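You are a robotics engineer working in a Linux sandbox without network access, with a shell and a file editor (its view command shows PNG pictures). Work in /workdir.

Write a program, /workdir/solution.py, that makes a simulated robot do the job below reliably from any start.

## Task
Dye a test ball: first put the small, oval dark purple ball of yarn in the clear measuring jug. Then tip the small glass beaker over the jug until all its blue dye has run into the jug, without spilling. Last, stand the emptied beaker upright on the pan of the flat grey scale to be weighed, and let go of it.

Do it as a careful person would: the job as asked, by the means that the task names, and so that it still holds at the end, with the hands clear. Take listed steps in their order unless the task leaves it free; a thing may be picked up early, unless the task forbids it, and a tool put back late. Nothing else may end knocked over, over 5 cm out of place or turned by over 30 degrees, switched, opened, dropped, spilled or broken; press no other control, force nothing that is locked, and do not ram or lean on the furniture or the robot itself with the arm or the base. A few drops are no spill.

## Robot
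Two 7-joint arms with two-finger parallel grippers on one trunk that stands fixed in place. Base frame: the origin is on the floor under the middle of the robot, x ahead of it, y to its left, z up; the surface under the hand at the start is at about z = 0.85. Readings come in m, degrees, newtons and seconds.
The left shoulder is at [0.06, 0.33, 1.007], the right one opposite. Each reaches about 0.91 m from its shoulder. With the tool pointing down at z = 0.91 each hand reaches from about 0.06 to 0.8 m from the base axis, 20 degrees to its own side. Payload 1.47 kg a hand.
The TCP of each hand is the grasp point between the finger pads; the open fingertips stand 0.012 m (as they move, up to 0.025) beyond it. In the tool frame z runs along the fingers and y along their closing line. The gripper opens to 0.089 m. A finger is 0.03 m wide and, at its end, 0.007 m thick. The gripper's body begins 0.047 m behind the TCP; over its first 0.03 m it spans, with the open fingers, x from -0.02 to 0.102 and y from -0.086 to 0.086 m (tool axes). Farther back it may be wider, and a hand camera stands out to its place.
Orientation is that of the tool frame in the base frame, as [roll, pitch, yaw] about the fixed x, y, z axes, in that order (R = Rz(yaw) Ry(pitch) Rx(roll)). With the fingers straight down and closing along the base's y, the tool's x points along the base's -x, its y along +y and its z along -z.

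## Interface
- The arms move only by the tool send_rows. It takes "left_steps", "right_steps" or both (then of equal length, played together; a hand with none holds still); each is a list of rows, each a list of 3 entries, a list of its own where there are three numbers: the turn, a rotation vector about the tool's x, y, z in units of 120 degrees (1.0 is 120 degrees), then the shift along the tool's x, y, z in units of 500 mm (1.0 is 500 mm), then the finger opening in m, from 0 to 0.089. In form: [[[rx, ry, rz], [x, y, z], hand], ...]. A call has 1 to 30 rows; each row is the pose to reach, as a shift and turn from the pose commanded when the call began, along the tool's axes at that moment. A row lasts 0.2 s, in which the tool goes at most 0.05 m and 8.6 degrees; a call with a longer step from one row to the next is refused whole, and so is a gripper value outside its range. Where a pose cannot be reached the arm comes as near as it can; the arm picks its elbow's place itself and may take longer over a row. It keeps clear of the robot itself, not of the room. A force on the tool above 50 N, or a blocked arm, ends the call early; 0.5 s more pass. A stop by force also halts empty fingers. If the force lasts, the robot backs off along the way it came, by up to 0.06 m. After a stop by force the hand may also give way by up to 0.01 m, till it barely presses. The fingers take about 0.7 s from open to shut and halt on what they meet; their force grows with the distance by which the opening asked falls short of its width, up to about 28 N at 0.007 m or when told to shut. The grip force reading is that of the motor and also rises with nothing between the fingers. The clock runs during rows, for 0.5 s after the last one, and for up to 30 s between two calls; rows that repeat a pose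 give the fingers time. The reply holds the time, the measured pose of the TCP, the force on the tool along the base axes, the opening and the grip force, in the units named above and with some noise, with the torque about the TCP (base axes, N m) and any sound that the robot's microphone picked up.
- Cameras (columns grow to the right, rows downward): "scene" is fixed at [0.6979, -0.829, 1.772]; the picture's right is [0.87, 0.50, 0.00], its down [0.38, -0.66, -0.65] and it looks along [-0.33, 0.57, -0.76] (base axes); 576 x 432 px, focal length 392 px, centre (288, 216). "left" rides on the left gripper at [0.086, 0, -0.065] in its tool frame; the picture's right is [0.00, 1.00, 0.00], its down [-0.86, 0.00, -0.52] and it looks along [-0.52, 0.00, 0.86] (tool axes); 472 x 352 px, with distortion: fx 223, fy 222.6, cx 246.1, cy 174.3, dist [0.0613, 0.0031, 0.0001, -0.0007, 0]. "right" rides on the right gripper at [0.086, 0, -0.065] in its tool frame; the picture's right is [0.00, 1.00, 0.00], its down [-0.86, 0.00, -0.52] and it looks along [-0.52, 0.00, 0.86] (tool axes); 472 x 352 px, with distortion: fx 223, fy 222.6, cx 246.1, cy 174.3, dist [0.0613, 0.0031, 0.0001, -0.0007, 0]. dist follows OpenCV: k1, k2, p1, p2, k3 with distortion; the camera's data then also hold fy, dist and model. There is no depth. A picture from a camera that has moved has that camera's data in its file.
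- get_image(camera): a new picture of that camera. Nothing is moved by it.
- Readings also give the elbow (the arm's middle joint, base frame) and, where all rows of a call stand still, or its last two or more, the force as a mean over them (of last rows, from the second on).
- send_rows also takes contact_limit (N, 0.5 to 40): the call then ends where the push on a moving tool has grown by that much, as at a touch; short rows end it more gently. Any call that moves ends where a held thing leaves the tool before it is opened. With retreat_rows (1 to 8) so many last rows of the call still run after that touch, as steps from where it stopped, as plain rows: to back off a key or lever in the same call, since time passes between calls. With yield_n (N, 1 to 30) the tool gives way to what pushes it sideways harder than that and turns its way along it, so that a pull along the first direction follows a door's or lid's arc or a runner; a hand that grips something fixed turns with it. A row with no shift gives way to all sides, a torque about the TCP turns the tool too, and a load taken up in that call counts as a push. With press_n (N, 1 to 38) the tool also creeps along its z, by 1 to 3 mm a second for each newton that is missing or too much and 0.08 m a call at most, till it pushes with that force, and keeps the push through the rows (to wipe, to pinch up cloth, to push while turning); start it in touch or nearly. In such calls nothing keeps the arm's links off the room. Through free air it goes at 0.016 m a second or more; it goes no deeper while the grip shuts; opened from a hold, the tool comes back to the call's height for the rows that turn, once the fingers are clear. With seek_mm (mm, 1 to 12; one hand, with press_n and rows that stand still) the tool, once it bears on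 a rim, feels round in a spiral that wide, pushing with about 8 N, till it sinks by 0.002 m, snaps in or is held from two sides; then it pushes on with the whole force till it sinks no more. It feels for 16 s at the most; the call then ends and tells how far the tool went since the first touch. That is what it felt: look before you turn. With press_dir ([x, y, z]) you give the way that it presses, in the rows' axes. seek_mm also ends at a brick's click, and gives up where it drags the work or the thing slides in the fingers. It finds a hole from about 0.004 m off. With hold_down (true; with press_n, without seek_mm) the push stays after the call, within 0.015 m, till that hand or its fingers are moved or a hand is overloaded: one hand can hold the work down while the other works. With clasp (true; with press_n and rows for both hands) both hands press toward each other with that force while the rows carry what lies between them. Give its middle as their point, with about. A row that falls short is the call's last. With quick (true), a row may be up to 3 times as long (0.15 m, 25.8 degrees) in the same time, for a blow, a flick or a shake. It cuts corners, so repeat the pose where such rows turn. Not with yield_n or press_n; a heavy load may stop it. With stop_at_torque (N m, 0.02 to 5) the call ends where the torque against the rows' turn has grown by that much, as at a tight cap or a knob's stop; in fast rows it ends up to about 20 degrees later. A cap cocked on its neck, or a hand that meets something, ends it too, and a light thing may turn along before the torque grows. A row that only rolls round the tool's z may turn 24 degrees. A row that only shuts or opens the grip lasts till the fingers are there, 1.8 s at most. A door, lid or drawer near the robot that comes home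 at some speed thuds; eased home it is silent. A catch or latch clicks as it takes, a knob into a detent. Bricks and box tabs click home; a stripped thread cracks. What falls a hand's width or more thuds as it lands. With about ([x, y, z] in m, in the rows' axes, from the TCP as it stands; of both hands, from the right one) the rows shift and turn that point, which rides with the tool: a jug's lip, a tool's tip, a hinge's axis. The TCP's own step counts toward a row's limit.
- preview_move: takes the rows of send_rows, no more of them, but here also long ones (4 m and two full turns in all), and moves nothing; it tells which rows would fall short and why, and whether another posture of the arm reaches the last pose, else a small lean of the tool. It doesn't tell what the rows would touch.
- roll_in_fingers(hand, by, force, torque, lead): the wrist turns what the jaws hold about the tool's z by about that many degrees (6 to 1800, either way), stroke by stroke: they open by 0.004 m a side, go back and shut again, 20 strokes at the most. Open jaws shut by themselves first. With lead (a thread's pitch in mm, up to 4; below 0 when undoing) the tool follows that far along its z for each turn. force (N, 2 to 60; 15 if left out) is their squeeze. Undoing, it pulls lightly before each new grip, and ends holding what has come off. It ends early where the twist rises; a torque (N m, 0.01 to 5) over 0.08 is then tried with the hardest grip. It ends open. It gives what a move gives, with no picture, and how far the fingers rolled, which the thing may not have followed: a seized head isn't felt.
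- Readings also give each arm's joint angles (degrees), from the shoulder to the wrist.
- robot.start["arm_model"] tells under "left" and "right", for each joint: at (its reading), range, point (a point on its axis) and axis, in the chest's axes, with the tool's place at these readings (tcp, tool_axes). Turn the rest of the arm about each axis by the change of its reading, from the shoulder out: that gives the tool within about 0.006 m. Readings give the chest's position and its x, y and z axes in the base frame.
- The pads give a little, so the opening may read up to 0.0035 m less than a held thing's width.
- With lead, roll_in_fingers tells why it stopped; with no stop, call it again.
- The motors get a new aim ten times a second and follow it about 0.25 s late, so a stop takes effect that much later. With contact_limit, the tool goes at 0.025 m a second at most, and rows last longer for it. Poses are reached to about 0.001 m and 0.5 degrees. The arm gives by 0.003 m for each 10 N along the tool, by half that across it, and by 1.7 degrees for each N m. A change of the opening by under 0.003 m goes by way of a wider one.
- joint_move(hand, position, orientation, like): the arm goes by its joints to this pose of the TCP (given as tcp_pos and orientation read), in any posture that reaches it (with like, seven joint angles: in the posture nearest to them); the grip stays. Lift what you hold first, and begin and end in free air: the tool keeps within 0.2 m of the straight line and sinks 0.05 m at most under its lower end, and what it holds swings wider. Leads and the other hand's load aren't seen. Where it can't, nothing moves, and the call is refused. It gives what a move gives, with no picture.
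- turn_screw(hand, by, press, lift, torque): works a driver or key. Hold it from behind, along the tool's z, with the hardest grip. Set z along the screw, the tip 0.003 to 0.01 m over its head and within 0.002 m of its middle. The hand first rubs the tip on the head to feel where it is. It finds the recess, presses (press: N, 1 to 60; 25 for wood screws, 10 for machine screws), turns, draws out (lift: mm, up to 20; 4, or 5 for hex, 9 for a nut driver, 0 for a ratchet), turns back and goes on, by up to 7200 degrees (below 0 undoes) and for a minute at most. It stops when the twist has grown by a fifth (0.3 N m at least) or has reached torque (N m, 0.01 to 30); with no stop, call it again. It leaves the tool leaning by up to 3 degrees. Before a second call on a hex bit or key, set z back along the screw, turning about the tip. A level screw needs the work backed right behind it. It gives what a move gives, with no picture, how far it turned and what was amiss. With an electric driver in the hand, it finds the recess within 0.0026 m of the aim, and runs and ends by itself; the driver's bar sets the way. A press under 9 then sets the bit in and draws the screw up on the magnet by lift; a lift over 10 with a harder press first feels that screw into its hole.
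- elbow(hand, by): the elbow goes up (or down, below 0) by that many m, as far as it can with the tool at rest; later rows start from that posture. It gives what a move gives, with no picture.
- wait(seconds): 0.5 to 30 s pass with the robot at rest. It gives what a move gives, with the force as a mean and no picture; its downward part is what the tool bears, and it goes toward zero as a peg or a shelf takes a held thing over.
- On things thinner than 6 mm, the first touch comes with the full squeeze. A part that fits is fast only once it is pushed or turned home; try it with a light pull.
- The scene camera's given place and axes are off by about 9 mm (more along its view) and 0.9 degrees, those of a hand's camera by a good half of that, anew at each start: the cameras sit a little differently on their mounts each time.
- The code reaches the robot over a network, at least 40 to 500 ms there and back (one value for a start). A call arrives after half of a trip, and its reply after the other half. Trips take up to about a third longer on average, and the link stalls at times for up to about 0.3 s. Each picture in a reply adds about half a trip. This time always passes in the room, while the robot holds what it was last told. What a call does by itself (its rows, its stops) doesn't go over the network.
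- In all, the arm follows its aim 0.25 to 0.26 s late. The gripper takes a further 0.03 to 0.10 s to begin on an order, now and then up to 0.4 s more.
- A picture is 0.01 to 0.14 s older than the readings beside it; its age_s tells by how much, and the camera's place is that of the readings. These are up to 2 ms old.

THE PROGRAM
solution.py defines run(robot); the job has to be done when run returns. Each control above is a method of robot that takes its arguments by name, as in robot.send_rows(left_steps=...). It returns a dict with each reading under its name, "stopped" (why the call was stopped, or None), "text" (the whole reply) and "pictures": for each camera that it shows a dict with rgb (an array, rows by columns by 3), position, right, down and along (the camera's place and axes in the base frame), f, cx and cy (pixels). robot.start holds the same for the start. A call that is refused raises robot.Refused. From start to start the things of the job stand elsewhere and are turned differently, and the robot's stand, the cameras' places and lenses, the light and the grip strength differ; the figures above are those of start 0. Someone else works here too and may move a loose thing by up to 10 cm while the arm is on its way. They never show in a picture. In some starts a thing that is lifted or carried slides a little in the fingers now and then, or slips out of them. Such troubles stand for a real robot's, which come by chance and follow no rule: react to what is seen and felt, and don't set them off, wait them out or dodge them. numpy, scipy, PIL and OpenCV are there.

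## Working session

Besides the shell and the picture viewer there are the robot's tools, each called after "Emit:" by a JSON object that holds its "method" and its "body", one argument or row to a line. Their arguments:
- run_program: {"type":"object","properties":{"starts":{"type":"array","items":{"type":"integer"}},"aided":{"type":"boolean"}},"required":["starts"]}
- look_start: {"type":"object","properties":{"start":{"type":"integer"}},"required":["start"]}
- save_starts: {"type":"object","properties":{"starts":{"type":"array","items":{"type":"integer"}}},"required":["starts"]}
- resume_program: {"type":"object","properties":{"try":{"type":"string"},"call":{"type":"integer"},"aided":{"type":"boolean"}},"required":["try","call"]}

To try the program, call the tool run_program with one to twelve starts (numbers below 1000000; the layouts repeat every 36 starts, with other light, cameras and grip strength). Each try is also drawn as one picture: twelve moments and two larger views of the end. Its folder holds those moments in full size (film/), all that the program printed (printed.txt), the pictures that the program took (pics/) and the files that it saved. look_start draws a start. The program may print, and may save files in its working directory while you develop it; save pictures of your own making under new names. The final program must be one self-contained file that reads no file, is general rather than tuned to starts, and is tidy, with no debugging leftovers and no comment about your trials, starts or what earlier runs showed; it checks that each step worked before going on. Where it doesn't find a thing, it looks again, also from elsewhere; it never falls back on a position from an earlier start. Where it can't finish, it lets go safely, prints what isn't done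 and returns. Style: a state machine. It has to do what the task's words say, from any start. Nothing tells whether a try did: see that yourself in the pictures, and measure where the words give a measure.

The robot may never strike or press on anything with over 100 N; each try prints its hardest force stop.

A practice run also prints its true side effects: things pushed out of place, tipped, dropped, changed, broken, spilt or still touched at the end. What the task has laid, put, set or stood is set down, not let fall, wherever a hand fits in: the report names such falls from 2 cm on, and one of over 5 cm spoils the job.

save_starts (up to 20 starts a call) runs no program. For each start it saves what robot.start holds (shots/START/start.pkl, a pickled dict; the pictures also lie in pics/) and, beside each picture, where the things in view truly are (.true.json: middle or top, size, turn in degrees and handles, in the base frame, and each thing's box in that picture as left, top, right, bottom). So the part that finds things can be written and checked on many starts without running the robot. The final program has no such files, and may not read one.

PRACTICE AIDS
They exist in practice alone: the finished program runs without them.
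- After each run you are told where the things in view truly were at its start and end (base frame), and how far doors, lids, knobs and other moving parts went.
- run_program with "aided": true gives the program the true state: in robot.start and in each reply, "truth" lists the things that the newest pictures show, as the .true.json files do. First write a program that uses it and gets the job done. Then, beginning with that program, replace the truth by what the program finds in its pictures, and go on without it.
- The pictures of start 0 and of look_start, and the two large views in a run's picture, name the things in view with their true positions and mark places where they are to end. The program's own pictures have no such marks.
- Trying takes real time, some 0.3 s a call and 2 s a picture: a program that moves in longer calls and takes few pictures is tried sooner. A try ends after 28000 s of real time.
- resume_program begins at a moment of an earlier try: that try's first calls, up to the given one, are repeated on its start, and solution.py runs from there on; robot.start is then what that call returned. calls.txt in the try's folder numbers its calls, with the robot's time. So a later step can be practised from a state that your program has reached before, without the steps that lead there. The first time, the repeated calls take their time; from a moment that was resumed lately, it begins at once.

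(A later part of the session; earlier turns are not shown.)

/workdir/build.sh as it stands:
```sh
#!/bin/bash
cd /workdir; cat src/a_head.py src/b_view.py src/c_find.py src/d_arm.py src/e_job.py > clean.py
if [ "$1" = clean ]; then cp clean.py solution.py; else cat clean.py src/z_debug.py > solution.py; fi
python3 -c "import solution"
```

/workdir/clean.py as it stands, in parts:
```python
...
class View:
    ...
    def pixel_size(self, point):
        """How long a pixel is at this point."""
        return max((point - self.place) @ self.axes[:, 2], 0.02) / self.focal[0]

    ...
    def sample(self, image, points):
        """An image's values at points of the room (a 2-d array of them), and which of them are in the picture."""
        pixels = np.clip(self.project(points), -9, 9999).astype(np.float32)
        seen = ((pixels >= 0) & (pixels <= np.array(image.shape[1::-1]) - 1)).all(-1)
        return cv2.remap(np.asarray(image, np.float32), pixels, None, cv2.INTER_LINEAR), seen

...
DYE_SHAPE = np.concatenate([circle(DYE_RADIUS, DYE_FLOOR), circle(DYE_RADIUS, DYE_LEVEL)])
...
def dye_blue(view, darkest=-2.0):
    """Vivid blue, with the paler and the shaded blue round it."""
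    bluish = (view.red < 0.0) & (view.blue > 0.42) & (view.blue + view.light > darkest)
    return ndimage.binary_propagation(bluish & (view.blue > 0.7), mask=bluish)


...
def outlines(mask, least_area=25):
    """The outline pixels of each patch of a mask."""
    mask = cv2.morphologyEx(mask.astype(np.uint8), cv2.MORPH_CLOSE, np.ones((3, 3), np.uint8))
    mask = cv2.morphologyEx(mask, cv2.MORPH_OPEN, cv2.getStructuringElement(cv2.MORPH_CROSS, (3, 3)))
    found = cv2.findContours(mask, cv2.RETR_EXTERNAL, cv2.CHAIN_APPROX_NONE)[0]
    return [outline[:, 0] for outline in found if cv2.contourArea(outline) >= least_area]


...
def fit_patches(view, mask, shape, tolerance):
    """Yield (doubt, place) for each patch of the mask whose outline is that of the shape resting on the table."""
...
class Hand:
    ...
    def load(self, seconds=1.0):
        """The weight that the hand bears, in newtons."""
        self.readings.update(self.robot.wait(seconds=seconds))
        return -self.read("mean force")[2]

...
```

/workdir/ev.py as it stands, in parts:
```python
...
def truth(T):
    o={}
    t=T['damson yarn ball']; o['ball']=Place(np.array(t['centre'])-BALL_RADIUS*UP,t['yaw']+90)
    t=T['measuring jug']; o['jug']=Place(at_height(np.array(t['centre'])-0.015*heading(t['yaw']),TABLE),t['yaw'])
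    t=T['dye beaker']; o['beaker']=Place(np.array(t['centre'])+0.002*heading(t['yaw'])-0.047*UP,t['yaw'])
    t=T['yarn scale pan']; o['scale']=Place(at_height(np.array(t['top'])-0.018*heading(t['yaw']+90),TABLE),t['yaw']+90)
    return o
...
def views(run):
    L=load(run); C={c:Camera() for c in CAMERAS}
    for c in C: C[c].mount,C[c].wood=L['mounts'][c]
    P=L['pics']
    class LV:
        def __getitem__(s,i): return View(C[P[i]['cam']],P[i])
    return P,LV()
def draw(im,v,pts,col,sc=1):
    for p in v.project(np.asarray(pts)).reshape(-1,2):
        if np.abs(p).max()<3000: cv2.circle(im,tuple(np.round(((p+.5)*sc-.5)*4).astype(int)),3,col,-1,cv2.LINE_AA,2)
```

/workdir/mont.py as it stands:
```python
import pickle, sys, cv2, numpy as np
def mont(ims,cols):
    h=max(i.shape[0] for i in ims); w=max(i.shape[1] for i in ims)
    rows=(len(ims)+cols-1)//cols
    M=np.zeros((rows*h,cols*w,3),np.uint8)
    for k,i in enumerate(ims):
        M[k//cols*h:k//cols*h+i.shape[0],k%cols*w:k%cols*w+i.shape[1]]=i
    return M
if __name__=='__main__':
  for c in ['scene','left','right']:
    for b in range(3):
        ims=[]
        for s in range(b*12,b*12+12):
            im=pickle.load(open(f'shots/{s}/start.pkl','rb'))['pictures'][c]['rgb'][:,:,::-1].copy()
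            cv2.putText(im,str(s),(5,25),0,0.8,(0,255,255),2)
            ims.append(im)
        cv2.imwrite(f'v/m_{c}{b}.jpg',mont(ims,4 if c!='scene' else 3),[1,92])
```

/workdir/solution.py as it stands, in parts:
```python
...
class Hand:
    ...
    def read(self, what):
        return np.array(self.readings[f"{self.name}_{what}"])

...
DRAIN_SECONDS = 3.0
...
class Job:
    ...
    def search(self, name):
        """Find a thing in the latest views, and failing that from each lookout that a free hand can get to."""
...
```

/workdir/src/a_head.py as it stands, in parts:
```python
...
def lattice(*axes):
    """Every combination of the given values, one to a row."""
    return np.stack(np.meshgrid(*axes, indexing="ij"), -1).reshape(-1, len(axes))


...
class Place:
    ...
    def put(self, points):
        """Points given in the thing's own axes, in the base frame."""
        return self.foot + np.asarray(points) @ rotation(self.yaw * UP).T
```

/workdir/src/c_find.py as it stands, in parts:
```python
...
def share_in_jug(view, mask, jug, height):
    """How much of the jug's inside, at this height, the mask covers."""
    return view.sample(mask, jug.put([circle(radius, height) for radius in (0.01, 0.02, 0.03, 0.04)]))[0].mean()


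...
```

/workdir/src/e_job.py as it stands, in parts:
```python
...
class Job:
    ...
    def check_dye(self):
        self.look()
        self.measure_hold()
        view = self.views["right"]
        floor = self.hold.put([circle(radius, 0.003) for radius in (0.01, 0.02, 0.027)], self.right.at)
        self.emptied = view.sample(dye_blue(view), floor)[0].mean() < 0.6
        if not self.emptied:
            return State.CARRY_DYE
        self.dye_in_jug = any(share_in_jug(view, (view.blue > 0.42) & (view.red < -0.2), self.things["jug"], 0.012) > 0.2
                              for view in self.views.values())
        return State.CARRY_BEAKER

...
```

View /workdir/runs/012_start27/film.png

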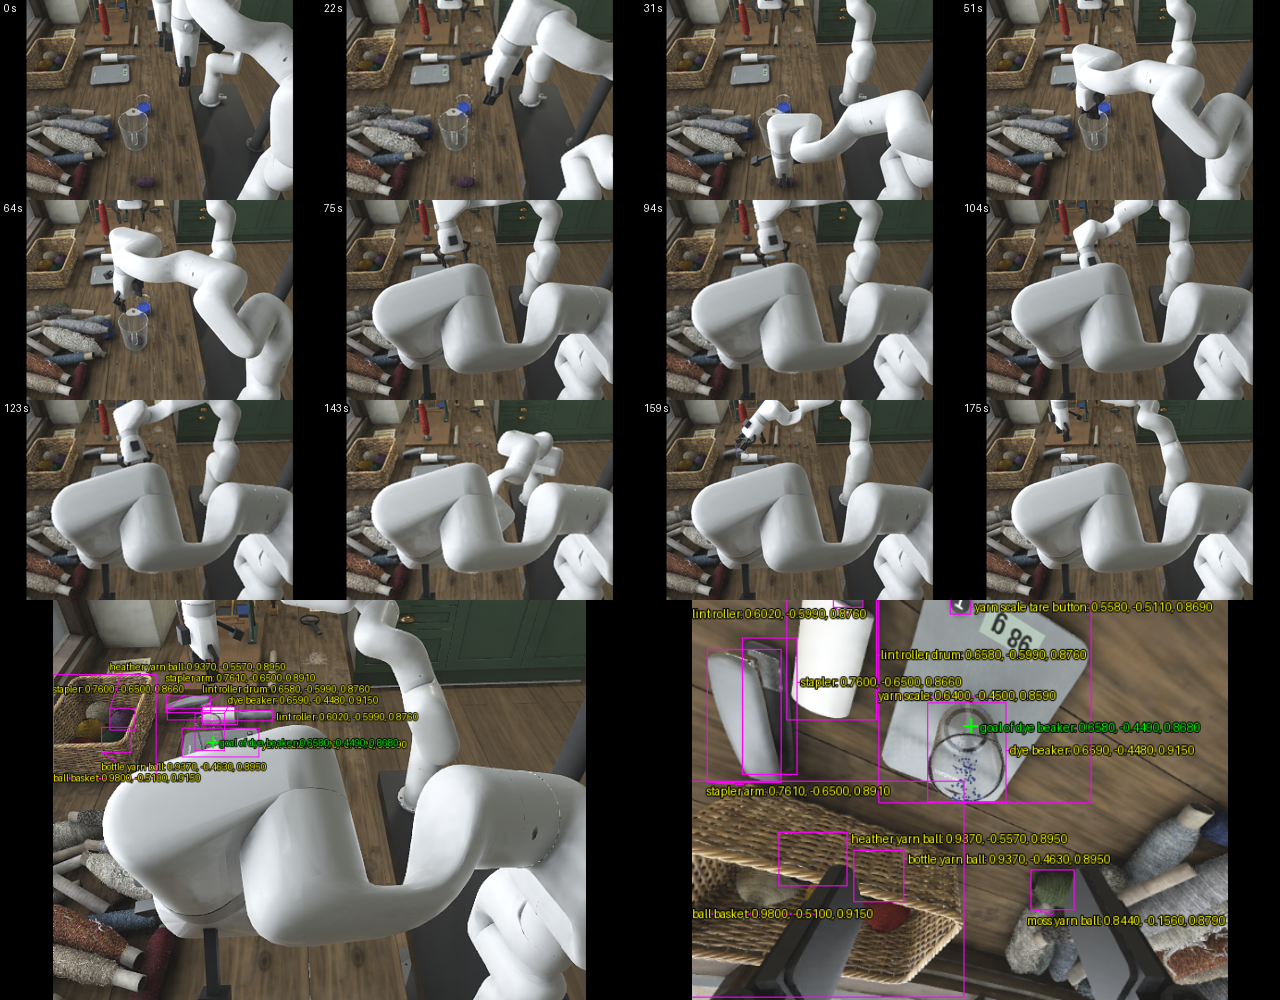

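```bash
cd /workdir && cat lg.py ev.py; python3 lg.py runs/012_start27 33,34,36,37,66,67 1; for s in 0 17 34 23 44; do echo == $s; grep "None\|share\|!!\|hold\|wait\|beaker down\|empty" runs/012_start$s/log.txt | cut -c1-150; done
```

```text
import pickle,cv2,numpy as np,sys
from mont import mont
def load(run):
    L=pickle.load(open(f'runs/{run}/log.pkl','rb'))
    for d in L['pics']: d['rgb']=cv2.imdecode(d['png'],1)
    return L
if __name__=='__main__':
    L=load(sys.argv[1]); idx=[int(a) for a in sys.argv[2].split(',')]; ims=[]
    sc=float(sys.argv[3]) if len(sys.argv)>3 else 1
    for i in idx:
        d=L['pics'][i]; im=cv2.resize(d['rgb'][:,:,::-1],None,fx=sc,fy=sc,interpolation=cv2.INTER_CUBIC).copy(); cv2.putText(im,f"{i} {d['cam']} {d['tag']}",(5,15),0,0.5,(0,255,255),1); ims.append(im)
    cv2.imwrite('v/o.png',mont(ims,min(len(ims),3 if sc<=1 else 2)))
exec(''.join(open(f'src/{n}.py').read() for n in('a_head','b_view','c_find')))
import pickle,time,json,glob
from mont import mont
np.set_printoptions(precision=2,suppress=True,linewidth=200)
def truth(T):
    o={}
    t=T['damson yarn ball']; o['ball']=Place(np.array(t['centre'])-BALL_RADIUS*UP,t['yaw']+90)
    t=T['measuring jug']; o['jug']=Place(at_height(np.array(t['centre'])-0.015*heading(t['yaw']),TABLE),t['yaw'])
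    t=T['dye beaker']; o['beaker']=Place(np.array(t['centre'])+0.002*heading(t['yaw'])-0.047*UP,t['yaw'])
    t=T['yarn scale pan']; o['scale']=Place(at_height(np.array(t['top'])-0.018*heading(t['yaw']+90),TABLE),t['yaw']+90)
    return o
F=dict(ball=find_ball,beaker=find_beaker,scale=find_scale,jug=find_jug)
def err(k,p,t):
    if p is None: return None
    per={'ball':180,'beaker':1e-9}.get(k,360)
    return np.r_[(p.foot-t.foot)[:2]*1000,(p.yaw-t.yaw+per/2)%per-per/2]
from lg import load
import sys
def views(run):
    L=load(run); C={c:Camera() for c in CAMERAS}
    for c in C: C[c].mount,C[c].wood=L['mounts'][c]
    P=L['pics']
    class LV:
        def __getitem__(s,i): return View(C[P[i]['cam']],P[i])
    return P,LV()
def draw(im,v,pts,col,sc=1):
    for p in v.project(np.asarray(pts)).reshape(-1,2):
        if np.abs(p).max()<3000: cv2.circle(im,tuple(np.round(((p+.5)*sc-.5)*4).astype(int)),3,col,-1,cv2.LINE_AA,2)
== 0
  62.3 check_ball    share 0.57
  98.9 grasp_beaker  TRUE hold [0.0007, -0.0013, -0.0716] 0
  98.9 carry_dye     find hold pic 47 [0.0062, 0.0705, 0.375] 0.3s
 104.2 carry_dye     TRUE hold [0.0034, -0.0007, -0.0735] 5
 104.2 carry_dye     find hold pic 50 [0.0051, 0.0743, -5.25] 0.3s
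 109.2 pour          TRUE hold [-0.016, -0.0016, -0.0696] 41
 109.2 pour          find hold pic 53 [0.0055, 0.0735, -4.875] 0.2s
 119.5 pour          wait [-0.13, 0.04, -0.06] [0.08, 0.04, -1.01]
 126.8 check_dye     TRUE hold [0.0057, -0.0002, -0.0739] 7
 126.8 check_dye     find hold pic 56 [0.0074, 0.0755, -12.0] 0.2s
 126.8 check_dye     share 0.22
 126.8 carry_beaker  choose to set the beaker down [28.04, 0.0] strain 0.00 0.0s
 135.4 set_down      TRUE hold [0.0043, -0.0005, -0.0747] 4
 135.4 set_down      find hold pic 59 [0.0085, 0.0755, -13.875] 0.2s
 135.4 set_down      find scale pic 59 None 0.0s
 138.0 set_down      TRUE hold [0.0033, -0.0004, -0.0721] 5
 138.0 set_down      find hold pic 62 [0.0074, 0.0728, -16.875] 0.2s
 138.0 set_down      find scale pic 62 None 0.0s
 142.6 set_down      !! stopped in row 11 (right hand): the force on the tool changed by as much as was asked; the commanded pose now lies on the row'
 144.1 set_down      wait [-0.09, 0.11, 0.15] [0.34, 0.12, 0.22]
 150.7 check_beaker  find empty pic 65 ([0.6029, -0.4482, 0.868], 0, 0.0) 0.4s
== 17
  65.8 check_ball    share 0.54
 105.1 grasp_beaker  TRUE hold [0.0043, 0.0002, -0.0713] 0
 105.1 carry_dye     find hold pic 47 [0.0044, 0.07, 0.375] 0.3s
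 110.6 carry_dye     TRUE hold [0.0033, -0.0002, -0.0704] 0
 110.6 carry_dye     find hold pic 50 [0.0051, 0.0713, -0.375] 0.2s
 116.0 pour          TRUE hold [-0.0123, 0.0007, -0.0693] 40
 116.0 pour          find hold pic 53 [0.0047, 0.0695, -0.375] 0.3s
 126.6 pour          wait [-0.13, 0.06, 0.01] [0.17, 0.05, -1.0]
 134.1 check_dye     TRUE hold [0.0034, 0.0003, -0.0712] 0
 134.1 check_dye     find hold pic 56 [0.004, 0.0718, -4.125] 0.2s
 134.1 check_dye     share 0.38
 134.1 carry_beaker  choose to set the beaker down [32.72, 0.0] strain 0.00 0.0s
 142.5 set_down      TRUE hold [0.0025, 0.0, -0.0716] 4
 142.5 set_down      find hold pic 59 [0.0062, 0.0708, 0.0] 0.2s
 145.4 set_down      TRUE hold [0.0039, -0.0, -0.0706] 0
 145.4 set_down      find hold pic 62 [0.0029, 0.0713, -3.375] 0.3s
 150.6 set_down      !! stopped in row 12 (right hand): the force on the tool changed by as much as was asked; the commanded pose now lies on the row'
 152.4 set_down      wait [-0.38, 0.01, 0.22] [0.17, -0.24, 0.09]
 160.1 check_beaker  find empty pic 65 ([0.6037, -0.4041, 0.868], 0, 0.0) 0.4s
== 34
  62.7 check_ball    share 0.55
 104.0 grasp_beaker  TRUE hold [0.0049, -0.0019, -0.0695] 0
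 104.0 carry_dye     find hold pic 47 [0.0066, 0.069, 0.375] 0.2s
 108.0 carry_dye     TRUE hold [0.0056, -0.0019, -0.0714] 1
 108.0 carry_dye     find hold pic 50 [0.0081, 0.0703, 1.5] 0.2s
 113.1 pour          TRUE hold [-0.0096, -0.0011, -0.0694] 40
 113.1 pour          find hold pic 53 [0.0089, 0.0703, 2.625] 0.2s
 123.3 pour          wait [0.05, -0.1, -0.13] [-0.03, 0.04, -1.01]
 130.7 check_dye     TRUE hold [0.0068, -0.0023, -0.071] 2
 130.7 check_dye     find hold pic 56 [0.007, 0.071, -1.5] 0.2s
 130.7 check_dye     share 0.58
 130.7 carry_beaker  choose to set the beaker down [313.57, 0.0] strain 0.02 0.0s
 138.7 set_down      TRUE hold [0.0069, -0.0014, -0.0723] 3
 138.7 set_down      find hold pic 59 [0.0111, 0.0703, 2.25] 0.3s
 141.5 set_down      TRUE hold [0.0088, -0.0016, -0.0713] 1
 141.5 set_down      find hold pic 62 [0.0107, 0.0703, 1.875] 0.2s
 141.5 set_down      find scale pic 62 None 0.0s
 146.2 set_down      !! stopped in row 11 (right hand): the force on the tool changed by as much as was asked; the commanded pose now lies on the row'
 147.8 set_down      wait [-0.1, -0.1, -0.02] [-0.01, -0.18, 0.2]
 155.7 check_beaker  find empty pic 65 ([0.6589, -0.3967, 0.868], 0, 0.0) 0.4s
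== 23
  64.5 check_ball    share 0.40
 102.5 grasp_beaker  TRUE hold [0.0044, -0.0005, -0.0713] 0
 102.5 carry_dye     find hold pic 47 [0.004, 0.0682, 3.375] 0.2s
 108.0 carry_dye     TRUE hold [0.0063, 0.0001, -0.0706] 3
 108.0 carry_dye     find hold pic 50 [0.0044, 0.07, 1.125] 0.2s
 113.3 pour          TRUE hold [-0.0116, 0.0004, -0.0707] 39
 113.3 pour          find hold pic 53 [0.0047, 0.0703, 0.75] 0.2s
 123.7 pour          wait [0.21, -0.11, 0.0] [-0.15, -0.11, -1.05]
 131.1 check_dye     TRUE hold [0.0056, -0.0001, -0.0712] 3
 131.1 check_dye     find hold pic 56 [0.0044, 0.07, 0.75] 0.2s
 131.1 check_dye     share 0.23
 131.1 carry_beaker  choose to set the beaker down [37.82, 0.0] strain 0.17 0.1s
 139.7 recover       TRUE hold [0.0052, -0.0006, -0.0713] 1
 139.7 carry_beaker  choose to set the beaker down [37.68, 0.0] strain 0.17 0.0s
 143.0 set_down      TRUE hold [0.0051, -0.0002, -0.0708] 1
 143.0 set_down      find hold pic 62 [0.0047, 0.0705, -2.25] 0.2s
 145.8 set_down      TRUE hold [0.0035, -0.0006, -0.0711] 2
 145.8 set_down      find hold pic 65 [0.0032, 0.07, 1.125] 0.2s
 145.8 set_down      find scale pic 65 None 0.0s
 150.6 set_down      !! stopped in row 11 (right hand): the force on the tool changed by as much as was asked; the commanded pose now lies on the row'
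 152.2 set_down      wait [0.09, -0.26, 0.17] [0.1, 0.05, 0.07]
 160.2 check_beaker  find empty pic 68 ([0.61, -0.3521, 0.868], 0, 0.0) 0.4s
== 44
  72.2 check_ball    share 0.60
 116.3 grasp_beaker  TRUE hold [0.0071, -0.0007, -0.0718] 0
 116.3 carry_dye     find hold pic 47 [0.0062, 0.0705, 1.125] 0.2s
 122.6 carry_dye     TRUE hold [0.0069, -0.0004, -0.0712] 1
 122.6 carry_dye     find hold pic 50 [0.0062, 0.0703, 0.75] 0.2s
 128.7 pour          TRUE hold [-0.0101, 0.0003, -0.0696] 39
 128.7 pour          find hold pic 53 [0.0044, 0.0715, -1.125] 0.2s
 140.2 pour          wait [0.12, -0.08, -0.06] [0.1, -0.03, -0.9]
 148.0 check_dye     TRUE hold [0.0107, -0.0002, -0.0724] 5
 148.0 check_dye     find hold pic 56 [0.0081, 0.0715, -6.0] 0.2s
 148.0 check_dye     share 0.43
 148.0 carry_beaker  choose to set the beaker down [28.56, 0.0] strain 0.00 0.0s
 157.9 set_down      TRUE hold [0.0016, -0.0001, -0.077] 3
 157.9 set_down      find hold pic 59 [0.0002, 0.0758, -9.0] 0.2s
 161.3 set_down      TRUE hold [0.0007, -0.0002, -0.0779] 0
 161.3 set_down      find hold pic 62 [-0.0001, 0.0773, -7.125] 0.3s
 167.4 set_down      !! stopped in row 12 (right hand): the force on the tool changed by as much as was asked; the commanded pose now lies on the row'
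 169.2 set_down      wait [0.16, 0.03, 0.03] [0.0, -0.11, 0.28]
 177.2 check_beaker  find empty pic 65 ([0.6598, -0.4479, 0.868], 0, 0.0) 0.4sTraceback (most recent call last):
  File "/workdir/lg.py", line 8, in <module>
    L=load(sys.argv[1]); idx=[int(a) for a in sys.argv[2].split(',')]; ims=[]
  File "/workdir/lg.py", line 4, in load
    L=pickle.load(open(f'runs/{run}/log.pkl','rb'))
                  ~~~~^^^^^^^^^^^^^^^^^^^^^^^^^^^^
FileNotFoundError: [Errno 2] No such file or directory: 'runs/runs/012_start27/log.pkl'
```

```bash
cd /workdir && python3 lg.py 012_start27 33,34,36,37,66,67 1; grep -B3 -A6 " recover " runs/012_start23/log.txt | cut -c1-220 | head -20
```

```text
 131.1 carry_beaker  find scale pic 56 ([0.5906, -0.3521, 0.85], 4, 0.0) 0.0s
 131.1 carry_beaker  choose to set the beaker down [37.82, 0.0] strain 0.17 0.1s
 138.3 carry_beaker  right 28 [0.6077, -0.3555, 1.0828] [-4, -7, -9, 120, 56, 47, 97] F [0.4, -0.3, -1.2] w 0.068 25.3
 139.7 recover       right 4 [0.6077, -0.3545, 1.1048] [-4, -9, -9, 120, 54, 46, 98] F [0.8, -0.1, -0.7] w 0.068 25.4
 139.7 recover       TRUE hold [0.0052, -0.0006, -0.0713] 1
 139.7 carry_beaker  find scale pic 59 ([0.5922, -0.3539, 0.85], 365, 0.0) 0.0s
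 139.7 carry_beaker  choose to set the beaker down [37.68, 0.0] strain 0.17 0.0s
 141.6 carry_beaker  right 3 [0.6061, -0.3551, 1.1045] [-4, -9, -9, 120, 54, 46, 98] F [0.0, 1.6, -1.1] w 0.068 25.8
 143.0 set_down      right 4 [0.607, -0.3548, 1.0673] [-4, -7, -9, 123, 58, 43, 92] F [0.2, -0.6, -1.3] w 0.068 25.8
 143.0 set_down      TRUE hold [0.0051, -0.0002, -0.0708] 1
 143.0 set_down      find hold pic 62 [0.0047, 0.0705, -2.25] 0.2s
```

View /workdir/v/o.png

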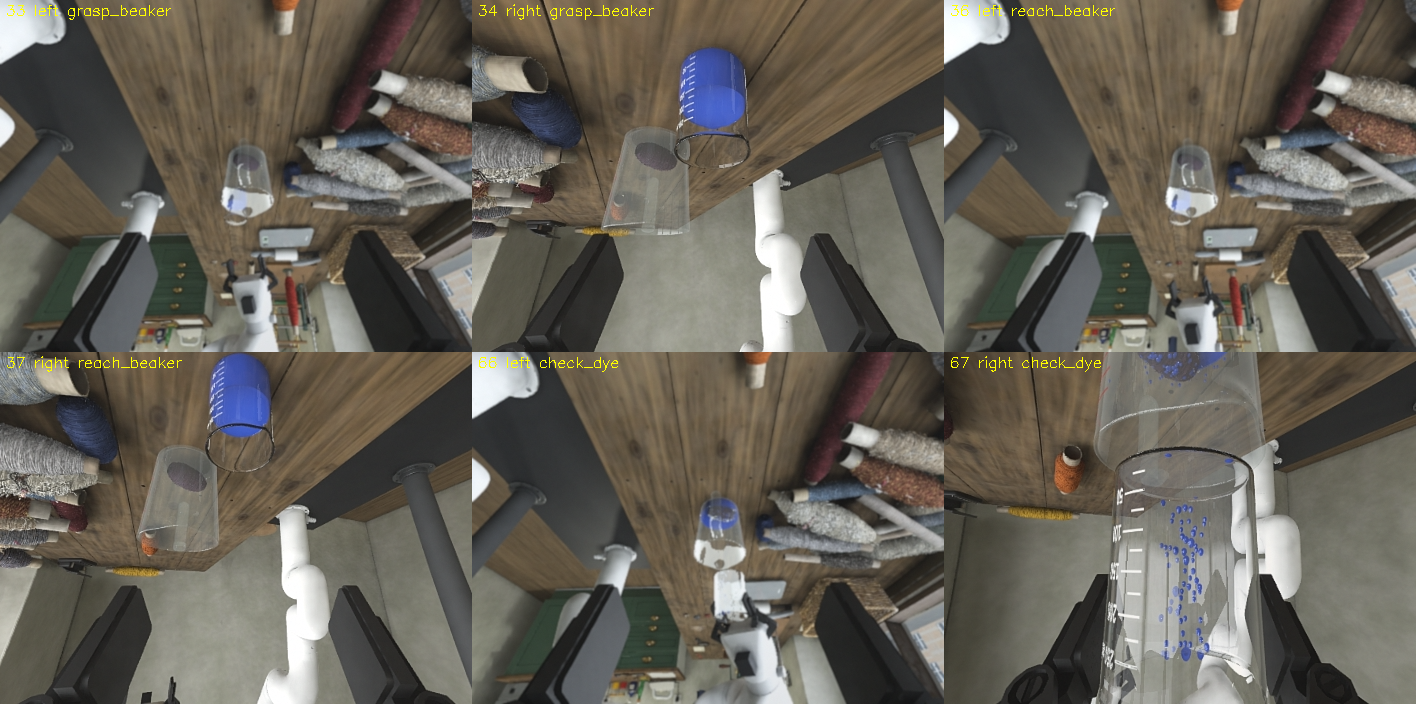

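```bash
cd /workdir && cat > t14.py <<'E'
from ev import *
P,V=views(sys.argv[1]); ims=[]
for i in map(int,sys.argv[2].split(',')):
  v=V[i]; t=truth(P[i]['truth'])['beaker']
  for dk in (-2,0.3):
    m=dye_blue(v,dk)
    print(i,dk,[(round(d,4),p.foot) for d,p in fit_patches(v,m,DYE_SHAPE,0.02)],[(len(o),cv2.contourArea(o)/cv2.contourArea(cv2.convexHull(o))) for o in outlines(m)],v.pixel_size(t.foot))
    im=cv2.resize(P[i]['rgb'][:,:,::-1],None,fx=1.5,fy=1.5).copy()
    for o in outlines(m): cv2.polylines(im,[(o*1.5).astype(np.int32)],True,(0,255,0))
    draw(im,v,t.put(DYE_SHAPE),(0,0,255),1.5); ims.append(im)
cv2.imwrite('v/o.png',mont(ims,2))
E
python3 t14.py 012_start27 34
```

```text
34 -2 [(np.float64(0.0065), array([ 0.44, -0.15,  0.85]))] [(281, 0.9284854563691073)] 0.0011008959728195887
34 0.3 [(np.float64(0.005), array([ 0.44, -0.15,  0.85]))] [(263, 0.950056988913066)] 0.0011008959728195887
```

View /workdir/v/o.png

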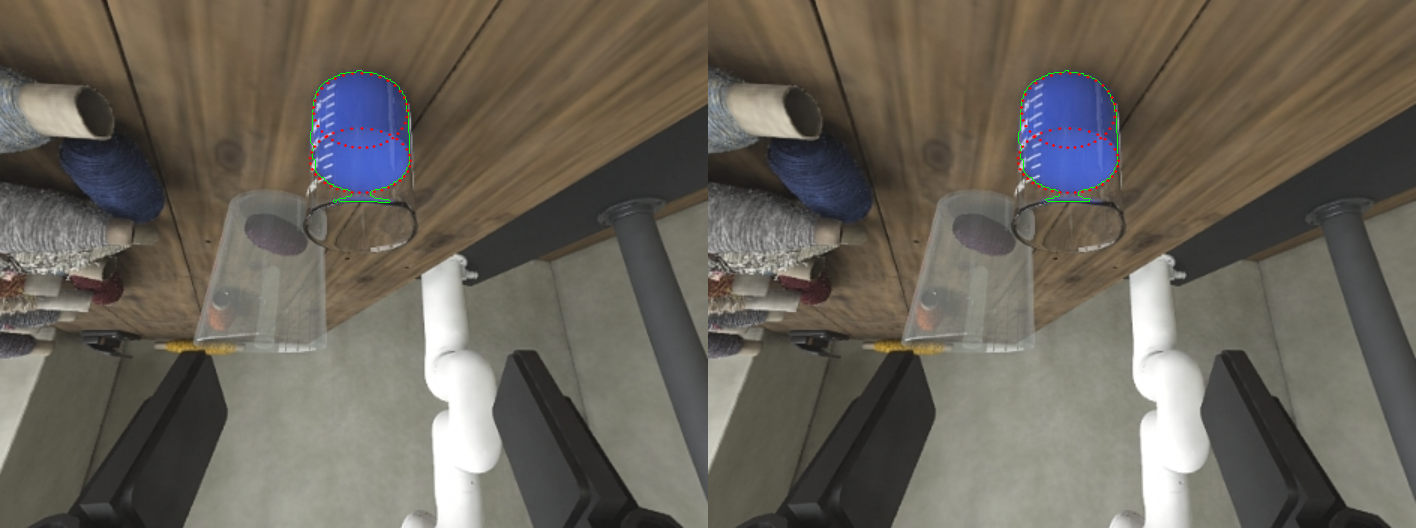

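```bash
cd /workdir && tail -32 runs/012_start23/calls.txt | cut -c1-250 | head -14; ls runs | tr '\n' ' '; python3 - <<'E'
import pickle
s=pickle.load(open('shots/23/start.pkl','rb'))
print(s['arm_model']['right']['range'])
E
grep "carry_beaker  right\|pour   " runs/012_start*/log.txt | grep " right " | cut -c1-200
```

```text
90 123.7 s wait
91 130.3 s send_rows
92 131.1 s send_rows
93 131.2 s get_image
94 131.4 s get_image
95 131.6 s get_image
96 132.1 s preview_move
97 138.3 s send_rows
98 139.7 s send_rows
99 139.8 s get_image
100 140.0 s get_image
101 140.2 s get_image
102 140.4 s preview_move
103 141.6 s send_rows
003_start0 004_start8 006_start116 006_start152 006_start188 006_start224 006_start260 006_start296 006_start44 006_start80 007_start0 007_start4 007_start8 008_start0 008_start4 008_start8 009_start0 009_start4 009_start8 010_start0 010_start1 010_start2 010_start3 010_start4 010_start5 011_start12 011_start13 011_start17 011_start18 011_start21 011_start23 011_start27 011_start34 011_start5 011_start6 011_start7 011_start9 012_start0 012_start17 012_start23 012_start27 012_start34 012_start44 [[-175.0, 175.0], [-116.0, 118.0], [-175.0, 175.0], [-3.0, 181.0], [-175.0, 175.0], [-95.0, 178.0], [-175.0, 175.0]]
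runs/012_start0/log.txt: 109.2 pour          right 15 [0.3278, -0.1604, 1.0961] [4, -31, 18, 122, 13, 90, 56] F [-0.8, 0.3, -3.2] w 0.0709 26.3
runs/012_start0/log.txt: 115.9 pour          right 23 [0.2914, -0.1312, 1.0604] [0, -69, 69, 148, -15, 66, 91] F [-0.3, -0.5, -0.5] w 0.0709 26.0
runs/012_start0/log.txt: 126.0 pour          right 30 [0.3258, -0.1575, 1.1047] [2, -14, 6, 113, 31, 110, 47] F [0.3, -1.0, -1.5] w 0.0709 25.6
runs/012_start0/log.txt: 126.8 pour          right 1 [0.325, -0.1564, 1.1014] [2, -11, 5, 113, 33, 111, 46] F [-0.1, 0.7, 0.0] w 0.0709 25.9
runs/012_start0/log.txt: 134.0 carry_beaker  right 29 [0.6016, -0.449, 1.1047] [-18, -4, -3, 111, 36, 52, 114] F [-0.6, 0.0, -0.5] w 0.0709 25.5
runs/012_start17/log.txt: 116.0 pour          right 15 [0.2874, -0.0776, 1.0938] [21, -31, 15, 124, 17, 85, 95] F [0.7, -0.2, -2.4] w 0.069 27.7
runs/012_start17/log.txt: 123.0 pour          right 23 [0.2662, -0.0374, 1.0618] [36, 23, 55, 99, -48, 134, 152] F [0.1, -0.4, -1.2] w 0.069 26.6
runs/012_start17/log.txt: 133.2 pour          right 30 [0.284, -0.0732, 1.1006] [20, -31, -1, 134, 45, 87, 75] F [0.3, -0.3, -1.4] w 0.069 26.8
runs/012_start17/log.txt: 134.1 pour          right 1 [0.2834, -0.0708, 1.0977] [20, -30, -2, 135, 48, 87, 73] F [-0.3, -0.2, -0.8] w 0.069 26.6
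runs/012_start17/log.txt: 141.0 carry_beaker  right 26 [0.6025, -0.402, 1.1048] [-5, -8, -12, 118, 46, 48, 104] F [0.7, 0.7, -0.8] w 0.069 26.9
runs/012_start23/log.txt: 113.3 pour          right 15 [0.285, 0.0105, 1.0922] [28, -14, 19, 111, 16, 85, 80] F [-0.2, -0.2, -1.2] w 0.0689 28.0
runs/012_start23/log.txt: 120.1 pour          right 23 [0.2507, 0.0359, 1.0616] [44, 14, 54, 107, -57, 116, 136] F [-0.3, 0.5, -0.7] w 0.0689 27.0
runs/012_start23/log.txt: 130.3 pour          right 30 [0.2856, 0.0123, 1.0992] [23, -6, 8, 111, 45, 98, 62] F [-0.4, 0.1, -0.4] w 0.068 25.3
runs/012_start23/log.txt: 131.1 pour          right 1 [0.2838, 0.0132, 1.0967] [22, -5, 7, 112, 47, 99, 60] F [0.7, 0.4, -1.2] w 0.068 25.6
runs/012_start23/log.txt: 138.3 carry_beaker  right 28 [0.6077, -0.3555, 1.0828] [-4, -7, -9, 120, 56, 47, 97] F [0.4, -0.3, -1.2] w 0.068 25.3
runs/012_start23/log.txt: 141.6 carry_beaker  right 3 [0.6061, -0.3551, 1.1045] [-4, -9, -9, 120, 54, 46, 98] F [0.0, 1.6, -1.1] w 0.068 25.8
runs/012_start27/log.txt: 132.6 pour          right 15 [0.5083, -0.0289, 1.0915] [28, 13, 2, 81, 11, 86, 88] F [-0.3, 0.2, -1.2] w 0.069 27.3
runs/012_start27/log.txt: 139.7 pour          right 23 [0.4856, 0.0085, 1.0619] [65, 34, -4, 74, -56, 110, 120] F [0.6, 1.0, -0.4] w 0.069 25.9
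runs/012_start27/log.txt: 149.9 pour          right 30 [0.5052, -0.0238, 1.0993] [17, 16, -2, 84, 45, 94, 72] F [-0.1, -0.3, -2.3] w 0.0682 24.3
runs/012_start27/log.txt: 150.7 pour          right 1 [0.503, -0.023, 1.0973] [15, 16, -1, 86, 49, 94, 70] F [-0.6, -0.6, -1.0] w 0.0682 24.2
runs/012_start27/log.txt: 157.3 carry_beaker  right 26 [0.6562, -0.4505, 1.1057] [-3, 3, -19, 107, 55, 48, 99] F [-0.5, -0.4, -0.5] w 0.0682 24.4
runs/012_start34/log.txt: 113.1 pour          right 15 [0.4543, 0.0262, 1.0939] [25, 16, 28, 77, -18, 94, -64] F [-0.4, 0.2, -2.0] w 0.0729 26.0
runs/012_start34/log.txt: 119.7 pour          right 23 [0.4735, -0.0161, 1.0658] [-7, 13, 21, 105, 60, 88, -119] F [0.4, -0.8, -1.4] w 0.0729 25.4
runs/012_start34/log.txt: 129.9 pour          right 30 [0.4545, 0.0259, 1.1018] [48, 33, 22, 61, -52, 119, -58] F [-0.7, -0.5, -1.1] w 0.0729 24.9
runs/012_start34/log.txt: 130.7 pour          right 1 [0.4553, 0.0245, 1.0985] [49, 34, 21, 61, -54, 120, -58] F [-0.7, -0.1, -1.0] w 0.0729 24.9
runs/012_start34/log.txt: 137.3 carry_beaker  right 26 [0.6548, -0.3906, 1.106] [7, 1, -2, 108, -51, 48, -102] F [-0.6, 1.2, -0.5] w 0.0715 27.6
runs/012_start44/log.txt: 128.7 pour          right 15 [0.351, -0.0492, 1.0931] [13, -18, 21, 115, 17, 81, 98] F [-0.7, -0.6, -2.3] w 0.0702 28.0
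runs/012_start44/log.txt: 136.4 pour          right 23 [0.3337, -0.0049, 1.0599] [45, 33, 41, 82, -56, 137, 145] F [0.4, -0.4, -1.4] w 0.0702 26.9
runs/012_start44/log.txt: 147.0 pour          right 30 [0.3486, -0.0417, 1.1015] [11, -20, 8, 125, 48, 82, 77] F [0.5, -0.1, -0.5] w 0.0702 27.1
runs/012_start44/log.txt: 148.0 pour          right 1 [0.3482, -0.0405, 1.0999] [11, -19, 7, 126, 52, 83, 74] F [-0.6, -0.3, -0.4] w 0.0702 27.1
runs/012_start44/log.txt: 156.3 carry_beaker  right 29 [0.6515, -0.4572, 1.1057] [-12, 4, -10, 104, 45, 50, 107] F [0.5, -0.6, -1.2] w 0.0702 27.4
```

```bash
cd /workdir && python3 - <<'E'
from lg import load
import numpy as np
for s in (23,17,0,44):
  P=load(f'012_start{s}')['pics']
  print(s)
  for i in range(43,len(P),3): print(i,P[i]['tag'],P[i]['state']['right_tcp_pos'],P[i]['state']['right_orientation'])
E
grep -h "joints allow" runs/*/printed.txt runs/*/log.txt | sed 's/[0-9.]\+/N/g' | cut -c1-400| sort | uniq -c | head
```

```text
23
43 grasp_beaker [0.3983, -0.2319, 0.9209] [179.8, 50.2, -78.1]
46 grasp_beaker [0.3985, -0.2314, 1.1048] [179.9, 50.2, -78.1]
49 carry_dye [0.2796, 0.016, 1.1051] [179.9, 53.3, -35.4]
52 pour [0.285, 0.0105, 1.0922] [-179.9, 11.3, -35.1]
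55 check_dye [0.2838, 0.0132, 1.0967] [-179.6, 53.0, -34.6]
58 recover [0.6077, -0.3545, 1.1048] [-179.5, 50.5, -142.1]
61 set_down [0.607, -0.3548, 1.0673] [-179.6, 50.5, -142.1]
64 set_down [0.605, -0.3535, 0.9776] [-179.7, 47.8, -142.0]
67 check_beaker [0.5928, -0.363, 1.1112] [-179.9, 5.2, -142.5]
17
43 grasp_beaker [0.5009, -0.187, 0.9208] [179.7, 49.8, -122.0]
46 grasp_beaker [0.501, -0.1874, 1.1058] [179.9, 49.9, -121.8]
49 carry_dye [0.2829, -0.071, 1.1049] [-179.9, 50.2, -62.7]
52 pour [0.2874, -0.0776, 1.0938] [-179.9, 9.8, -63.1]
55 check_dye [0.2834, -0.0708, 1.0977] [-179.9, 49.8, -62.8]
58 set_down [0.6029, -0.4022, 1.0701] [-179.9, 46.1, -147.0]
61 set_down [0.6007, -0.4059, 0.9781] [-179.8, 49.8, -147.0]
64 check_beaker [0.5906, -0.4134, 1.1116] [179.8, 4.8, -147.7]
0
43 grasp_beaker [0.3689, -0.3695, 0.9215] [-179.9, 49.9, -101.4]
46 grasp_beaker [0.3694, -0.3693, 1.1051] [-179.8, 49.9, -101.4]
49 carry_dye [0.3259, -0.1564, 1.105] [179.9, 50.3, -36.8]
52 pour [0.3278, -0.1604, 1.0961] [-179.9, 4.7, -36.7]
55 check_dye [0.325, -0.1564, 1.1014] [-179.9, 45.0, -36.8]
58 set_down [0.6013, -0.4495, 1.0732] [179.9, 38.1, -152.3]
61 set_down [0.6002, -0.4502, 0.9826] [179.8, 36.3, -152.2]
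64 check_beaker [0.5895, -0.4559, 1.1122] [-179.8, 5.0, -152.0]
44
43 grasp_beaker [0.356, -0.2686, 0.9216] [-179.8, 50.0, -81.8]
46 grasp_beaker [0.3559, -0.268, 1.1053] [-179.8, 50.0, -82.0]
49 carry_dye [0.3475, -0.0441, 1.1047] [-179.6, 51.2, -68.0]
52 pour [0.351, -0.0492, 1.0931] [180.0, 10.8, -68.2]
55 check_dye [0.3482, -0.0405, 1.0999] [179.8, 48.9, -68.1]
58 set_down [0.6521, -0.4569, 1.0695] [-179.9, 44.0, -151.3]
61 set_down [0.6599, -0.4524, 0.9844] [179.9, 41.1, -151.6]
64 check_beaker [0.641, -0.4574, 1.1105] [-180.0, 5.3, -151.2]
      1 chest axes: [[N, N, N], [N, N, N], [N, -N, N]] ['stopped', 'text', 't', 'left_tcp_pos', 'left_orientation', 'left_force', 'left_wrist_torque', 'left_grip_width', 'left_finger_force', 'left_joint angles', 'left_elbow', 'right_tcp_pos', 'right_orientation', 'right_force', 'right_wrist_torque', 'right_grip_width', 'right_finger_force', 'right_joint angles', 'right_elbow', "left joints allow a turn ab
      5 left joints allow a turn about the tool's z of: [N, -N]
      9 right joints allow a turn about the tool's z of: [N, -N]
      1 right joints allow a turn about the tool's z of: [N, N]
```

```bash
cd /workdir && sed -i 's/np.uint8), \[rough\])/np.uint8), [rough], 1)/' src/c_find.py; export OMP_NUM_THREADS=1; python3 t15.py '01[012]_*'
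cat > t16.py <<'E'
from ev import *
import os
for run in sorted(os.path.basename(r) for a in sys.argv[1:] for r in glob.glob('runs/'+a)):
    P,V=views(run); o=[]
    for tag in('carry_dye','check_dye'):
        idx=[i for i,d in enumerate(P) if d['tag']==tag][-3:]
        if not idx: continue
        jug=truth(P[idx[0]]['truth'])['jug']
        for th in((0.42,-0.2,0.012),(0.5,-0.1,0.012),(0.42,-0.1,0.012)):
          o.append(np.round([share_in_jug(V[i],(V[i].blue>th[0])&(V[i].red<th[1]),jug,th[2]) for i in idx],2))
    print(run,*o)
E
python3 t16.py '012_*'
```

```text
('ball', 'left') 174 / 174 [0.93 1.87 3.31]
('ball', 'right') 37 / 102 [1.72 3.51 6.03]
('ball', 'scene') 110 / 120 [0.85 1.77 2.22]
('beaker', 'left') 157 / 379 [2.16 5.25 6.44]
('beaker', 'right') 306 / 340 [2.04 3.17 5.29]
('beaker', 'scene') 275 / 307 [2.02 3.53 4.64]
('scale', 'left') 17 / 78 [3.25 4.15 4.25]
('scale', 'right') 18 / 92 [2.06 3.69 4.9 ]
('scale', 'scene') 73 / 108 [2.41 3.49 4.08]
[]
missed own view [('010_start5', 28), ('010_start5', 31), ('011_start5', 28), ('011_start5', 31), ('011_start6', 28), ('011_start6', 31), ('012_start23', 28), ('012_start27', 37), ('012_start27', 40)]
012_start0 [0. 0. 0.] [0. 0. 0.] [0. 0. 0.] [0.22 0.03 0.69] [0.42 0.03 0.68] [0.59 0.06 0.8 ]
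012_start17 [0. 0. 0.] [0. 0. 0.] [0. 0. 0.] [0.41 0.   0.35] [0.41 0.   0.58] [0.51 0.   0.74]
012_start23 [0. 0. 0.] [0. 0. 0.] [0. 0. 0.] [0.23 0.   0.34] [0.16 0.   0.35] [0.28 0.   0.4 ]
012_start27 [0. 0. 0.] [0. 0. 0.] [0. 0. 0.] [0.24 0.   0.  ] [0.19 0.   0.  ] [0.34 0.   0.  ]
012_start34 [0. 0. 0.] [0. 0. 0.] [0. 0. 0.] [0.57 0.   0.45] [0.67 0.   0.43] [0.72 0.   0.64]
012_start44 [0. 0. 0.] [0. 0. 0.] [0. 0. 0.] [0.43 0.   0.62] [0.46 0.   0.74] [0.64 0.   0.83]
```

```bash
cd /workdir && python3 - <<'E'
p='src/e_job.py'; s=open(p).read()
s=s.replace('''(view.blue > 0.42) & (view.red < -0.2), self.things["jug"], 0.012) > 0.2
''','''(view.blue > 0.42) & (view.red < -0.1), self.things["jug"], 0.012) > 0.08
''')
open(p,'w').write(s)
E
./build.sh; cat >> solution.py <<'E'

POUR_TILT=132.0; DRAIN_SECONDS=15.0
E
```

```text
(no output)
```

Emit:
{"method": "run_program", "body": {
  "starts": [35],
  "aided": true
}}

```text
start 35: the program ran to its end; ended at 175 s after 116 calls; force stops 0; side effects: none; picture: runs/013_start35/film.png
truly, at the start (base frame, m): damson yarn ball middle [0.384, 0.28, 0.869], turned -90.0 degrees; measuring jug middle [0.271, 0.067, 0.922], turned 169.0 degrees; dye beaker middle [0.556, -0.212, 0.897], turned 39.0 degrees; yarn scale pan top [0.608, -0.399, 0.868], turned -86.0 degrees
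truly, at the end (base frame, m): damson yarn ball middle [0.263, 0.064, 0.882], turned 177.0 degrees; measuring jug middle [0.271, 0.067, 0.922], turned 169.0 degrees; dye beaker middle [0.604, -0.4, 0.915], turned 43.0 degrees; yarn scale pan top [0.608, -0.399, 0.868], turned -86.0 degrees; yarn scale middle [0.59, -0.4, 0.859], turned -86.0 degrees; yarn scale tare button middle [0.508, -0.461, 0.869], slid to -0.0 (shut 0.0, open 0.002); lint roller drum middle [0.608, -0.549, 0.876], turned to -0.0 degrees (shut 0.0, open 360.0); lint roller middle [0.552, -0.549, 0.876], turned 0.0 degrees; stapler arm middle [0.711, -0.6, 0.891], turned to -0.0 degrees (shut 0.0, open 9.0); stapler middle [0.71, -0.6, 0.866], turned 10.0 degrees; bottle yarn ball middle [0.887, -0.413, 0.895], turned 30.0 degrees; heather yarn ball middle [0.887, -0.507, 0.895], turned 70.0 degrees; ball basket middle [0.93, -0.46, 0.915], turned -90.0 degrees; rust yarn cop middle [0.485, 0.525, 0.876], turned 83.0 degrees; moss yarn ball middle [0.794, -0.106, 0.879], turned -172.0 degrees; charcoal marl yarn cop middle [0.756, -0.06, 0.925], turned 80.0 degrees
truly, parts that move: yarn scale tare button slides from 0 (shut) to 2 (open) mm: -0 at the start, -0 to -0 on the way, -0 at the end; lint roller drum turns from 0 (shut) to 360 (open) degrees: -0 at the start, -0 to -0 on the way, -0 at the end; stapler arm turns from 0 (shut) to 9 (open) degrees: -0 at the start, -0 to -0 on the way, -0 at the end
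Done: the ball in the jug, the dye poured into the jug, the beaker standing on the scale
```

```bash
cd /workdir && cat > t17.py <<'E'
from ev import *
import os
ims=[]
for run in sorted(os.path.basename(r) for a in sys.argv[1:] for r in glob.glob('runs/'+a)):
    P,V=views(run)
    i=[i for i,d in enumerate(P) if d['tag']=='check_beaker' and d['cam']=='right'][-1]
    sc=truth(P[i]['truth'])['scale']
    g=sc.put(lattice(np.linspace(0.13,-0.12,250),np.linspace(0.1,-0.1,200),[0.018])).reshape(250,200,3)
    im=np.ascontiguousarray(V[i].sample(V[i].rgb,g)[0][:,:,::-1].astype(np.uint8)); cv2.putText(im,run,(3,12),0,0.4,(0,255,255)); ims.append(im)
cv2.imwrite('v/o.png',mont(ims,min(7,len(ims))))
E
python3 t17.py '01[23]_*'; grep " pour " runs/013_start35/log.txt | cut -c1-150
```

```text
 102.0 carry_dye     choose to pour [160.24, 30.0, 0.0] strain 0.49 1.3s
 116.3 pour          right 14 [0.3409, 0.0762, 1.0938] [18, -7, 27, 107, 24, 71, 50] F [1.1, 0.1, -2.6] w 0.0705 27.6
 116.3 pour          TRUE hold [-0.0163, -0.0087, -0.0673] 41
 116.3 pour          find jug pic 53 ([0.2865, 0.0665, 0.85], 168, 0.28) 0.8s
 116.3 pour          find hold pic 53 [0.001, 0.0763, -1.875] 0.2s
 123.6 pour          right 26 [0.2923, 0.0681, 1.0728] [-7, -65, 83, 163, 26, -28, 66] F [0.1, -0.7, -1.7] w 0.0705 26.9
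 139.2 pour          wait [-0.04, -0.02, 0.0] [-0.02, 0.07, -0.87]
 146.0 pour          right 30 [0.3412, 0.0759, 1.1118] [16, 10, 27, 87, 29, 95, 58] F [-0.4, -0.3, -1.0] w 0.0705 27.3
 147.6 pour          right 4 [0.3368, 0.0744, 1.1046] [16, 21, 27, 79, 33, 105, 64] F [0.1, -0.4, -1.3] w 0.0705 26.8
```

View /workdir/v/o.png

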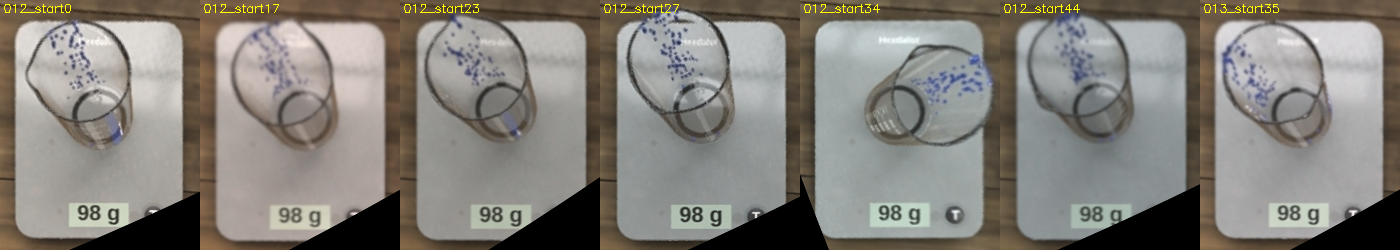

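```bash
cd /workdir && ./build.sh && tail -3 solution.py | cut -c1-100; cat > sm.py <<'E'
# compact summary of logs
import sys,glob,re,os,pickle
for r in sorted((r for a in sys.argv[1:] for r in glob.glob('runs/'+a)),key=lambda r:(r[:8],int(r.split('start')[1]))):
    L=open(r+'/log.txt').read().split('\n'); o=[]
    seq=pickle.load(open(r+'/log.pkl','rb'))['seq']
    if len(seq)!=14: o.append('SEQ '+' '.join(seq))
    o.append('share '+' '.join(l.split()[-1] for l in L if ' share ' in l))
    o.append('hold '+' '.join(('%d/%d/%d'%tuple(round(x*k) for x,k in zip(eval(re.search(r'\[.*\]',l)[0]),(1000,1000,1))) if 'None' not in l else 'None') for l in L if 'find hold' in l))
    o+=[l[7:60].split(' pic')[0].replace('  ','')+' None' for l in L if 'None' in l and 'find scale' not in l and 'find hold' not in l and not('_ball' in l and 'find beaker' in l)]
    o+=[l[21:90] for l in L if 'choose' in l and float(l.split('strain ')[1].split()[0])>0.5]
    o+=[l[:120] for l in L if '!!' in l and not('set_down' in l and 'as much as' in l)]
    print(r[5:],'|',' | '.join(o))
E
python3 sm.py '01[23]_*'
```

```text
    except Exception: _say(_tb.format_exc()); print(_tb.format_exc()[-600:])
    _pk.dump(dict(pics=_LOG,mounts={n:(c.mount,c.wood) for n,c in job.cameras.items()},seq=_S.get('s
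    open('log.txt','w').write('\n'.join(_TXT)+'\n')
012_start0 | share 0.57 0.22 | hold 6/70/0 5/74/-5 6/74/-5 7/76/-12 8/76/-14 7/73/-17
012_start17 | share 0.54 0.38 | hold 4/70/0 5/71/0 5/70/0 4/72/-4 6/71/0 3/71/-3
012_start23 | SEQ survey reach_ball grasp_ball carry_ball lower_ball check_ball reach_beaker grasp_beaker carry_dye pour check_dye carry_beaker recover carry_beaker set_down check_beaker | share 0.40 0.23 | hold 4/68/3 4/70/1 5/70/1 4/70/1 5/70/-2 3/70/1
012_start27 | SEQ survey reach_ball grasp_ball carry_ball lower_ball check_ball reach_beaker grasp_beaker reach_beaker grasp_beaker carry_dye pour check_dye carry_beaker set_down check_beaker | share 0.55 0.27 | hold 4/69/2 4/68/1 4/69/1 2/70/0 -2/78/-7 -2/77/-4 | grasp_beakerfind beaker None | reach_beakerfind beaker None
012_start34 | share 0.55 0.58 | hold 7/69/0 8/70/2 9/70/3 7/71/-2 11/70/2 11/70/2
012_start44 | share 0.60 0.43 | hold 6/70/1 6/70/1 4/72/-1 8/72/-6 0/76/-9 0/77/-7
013_start35 | share 0.40 0.81 | hold 2/72/-2 1/77/-3 1/76/-2 2/76/-4 0/75/-6 -4/76/-7 |   58.0 lower_ball    !! heard: thud
```

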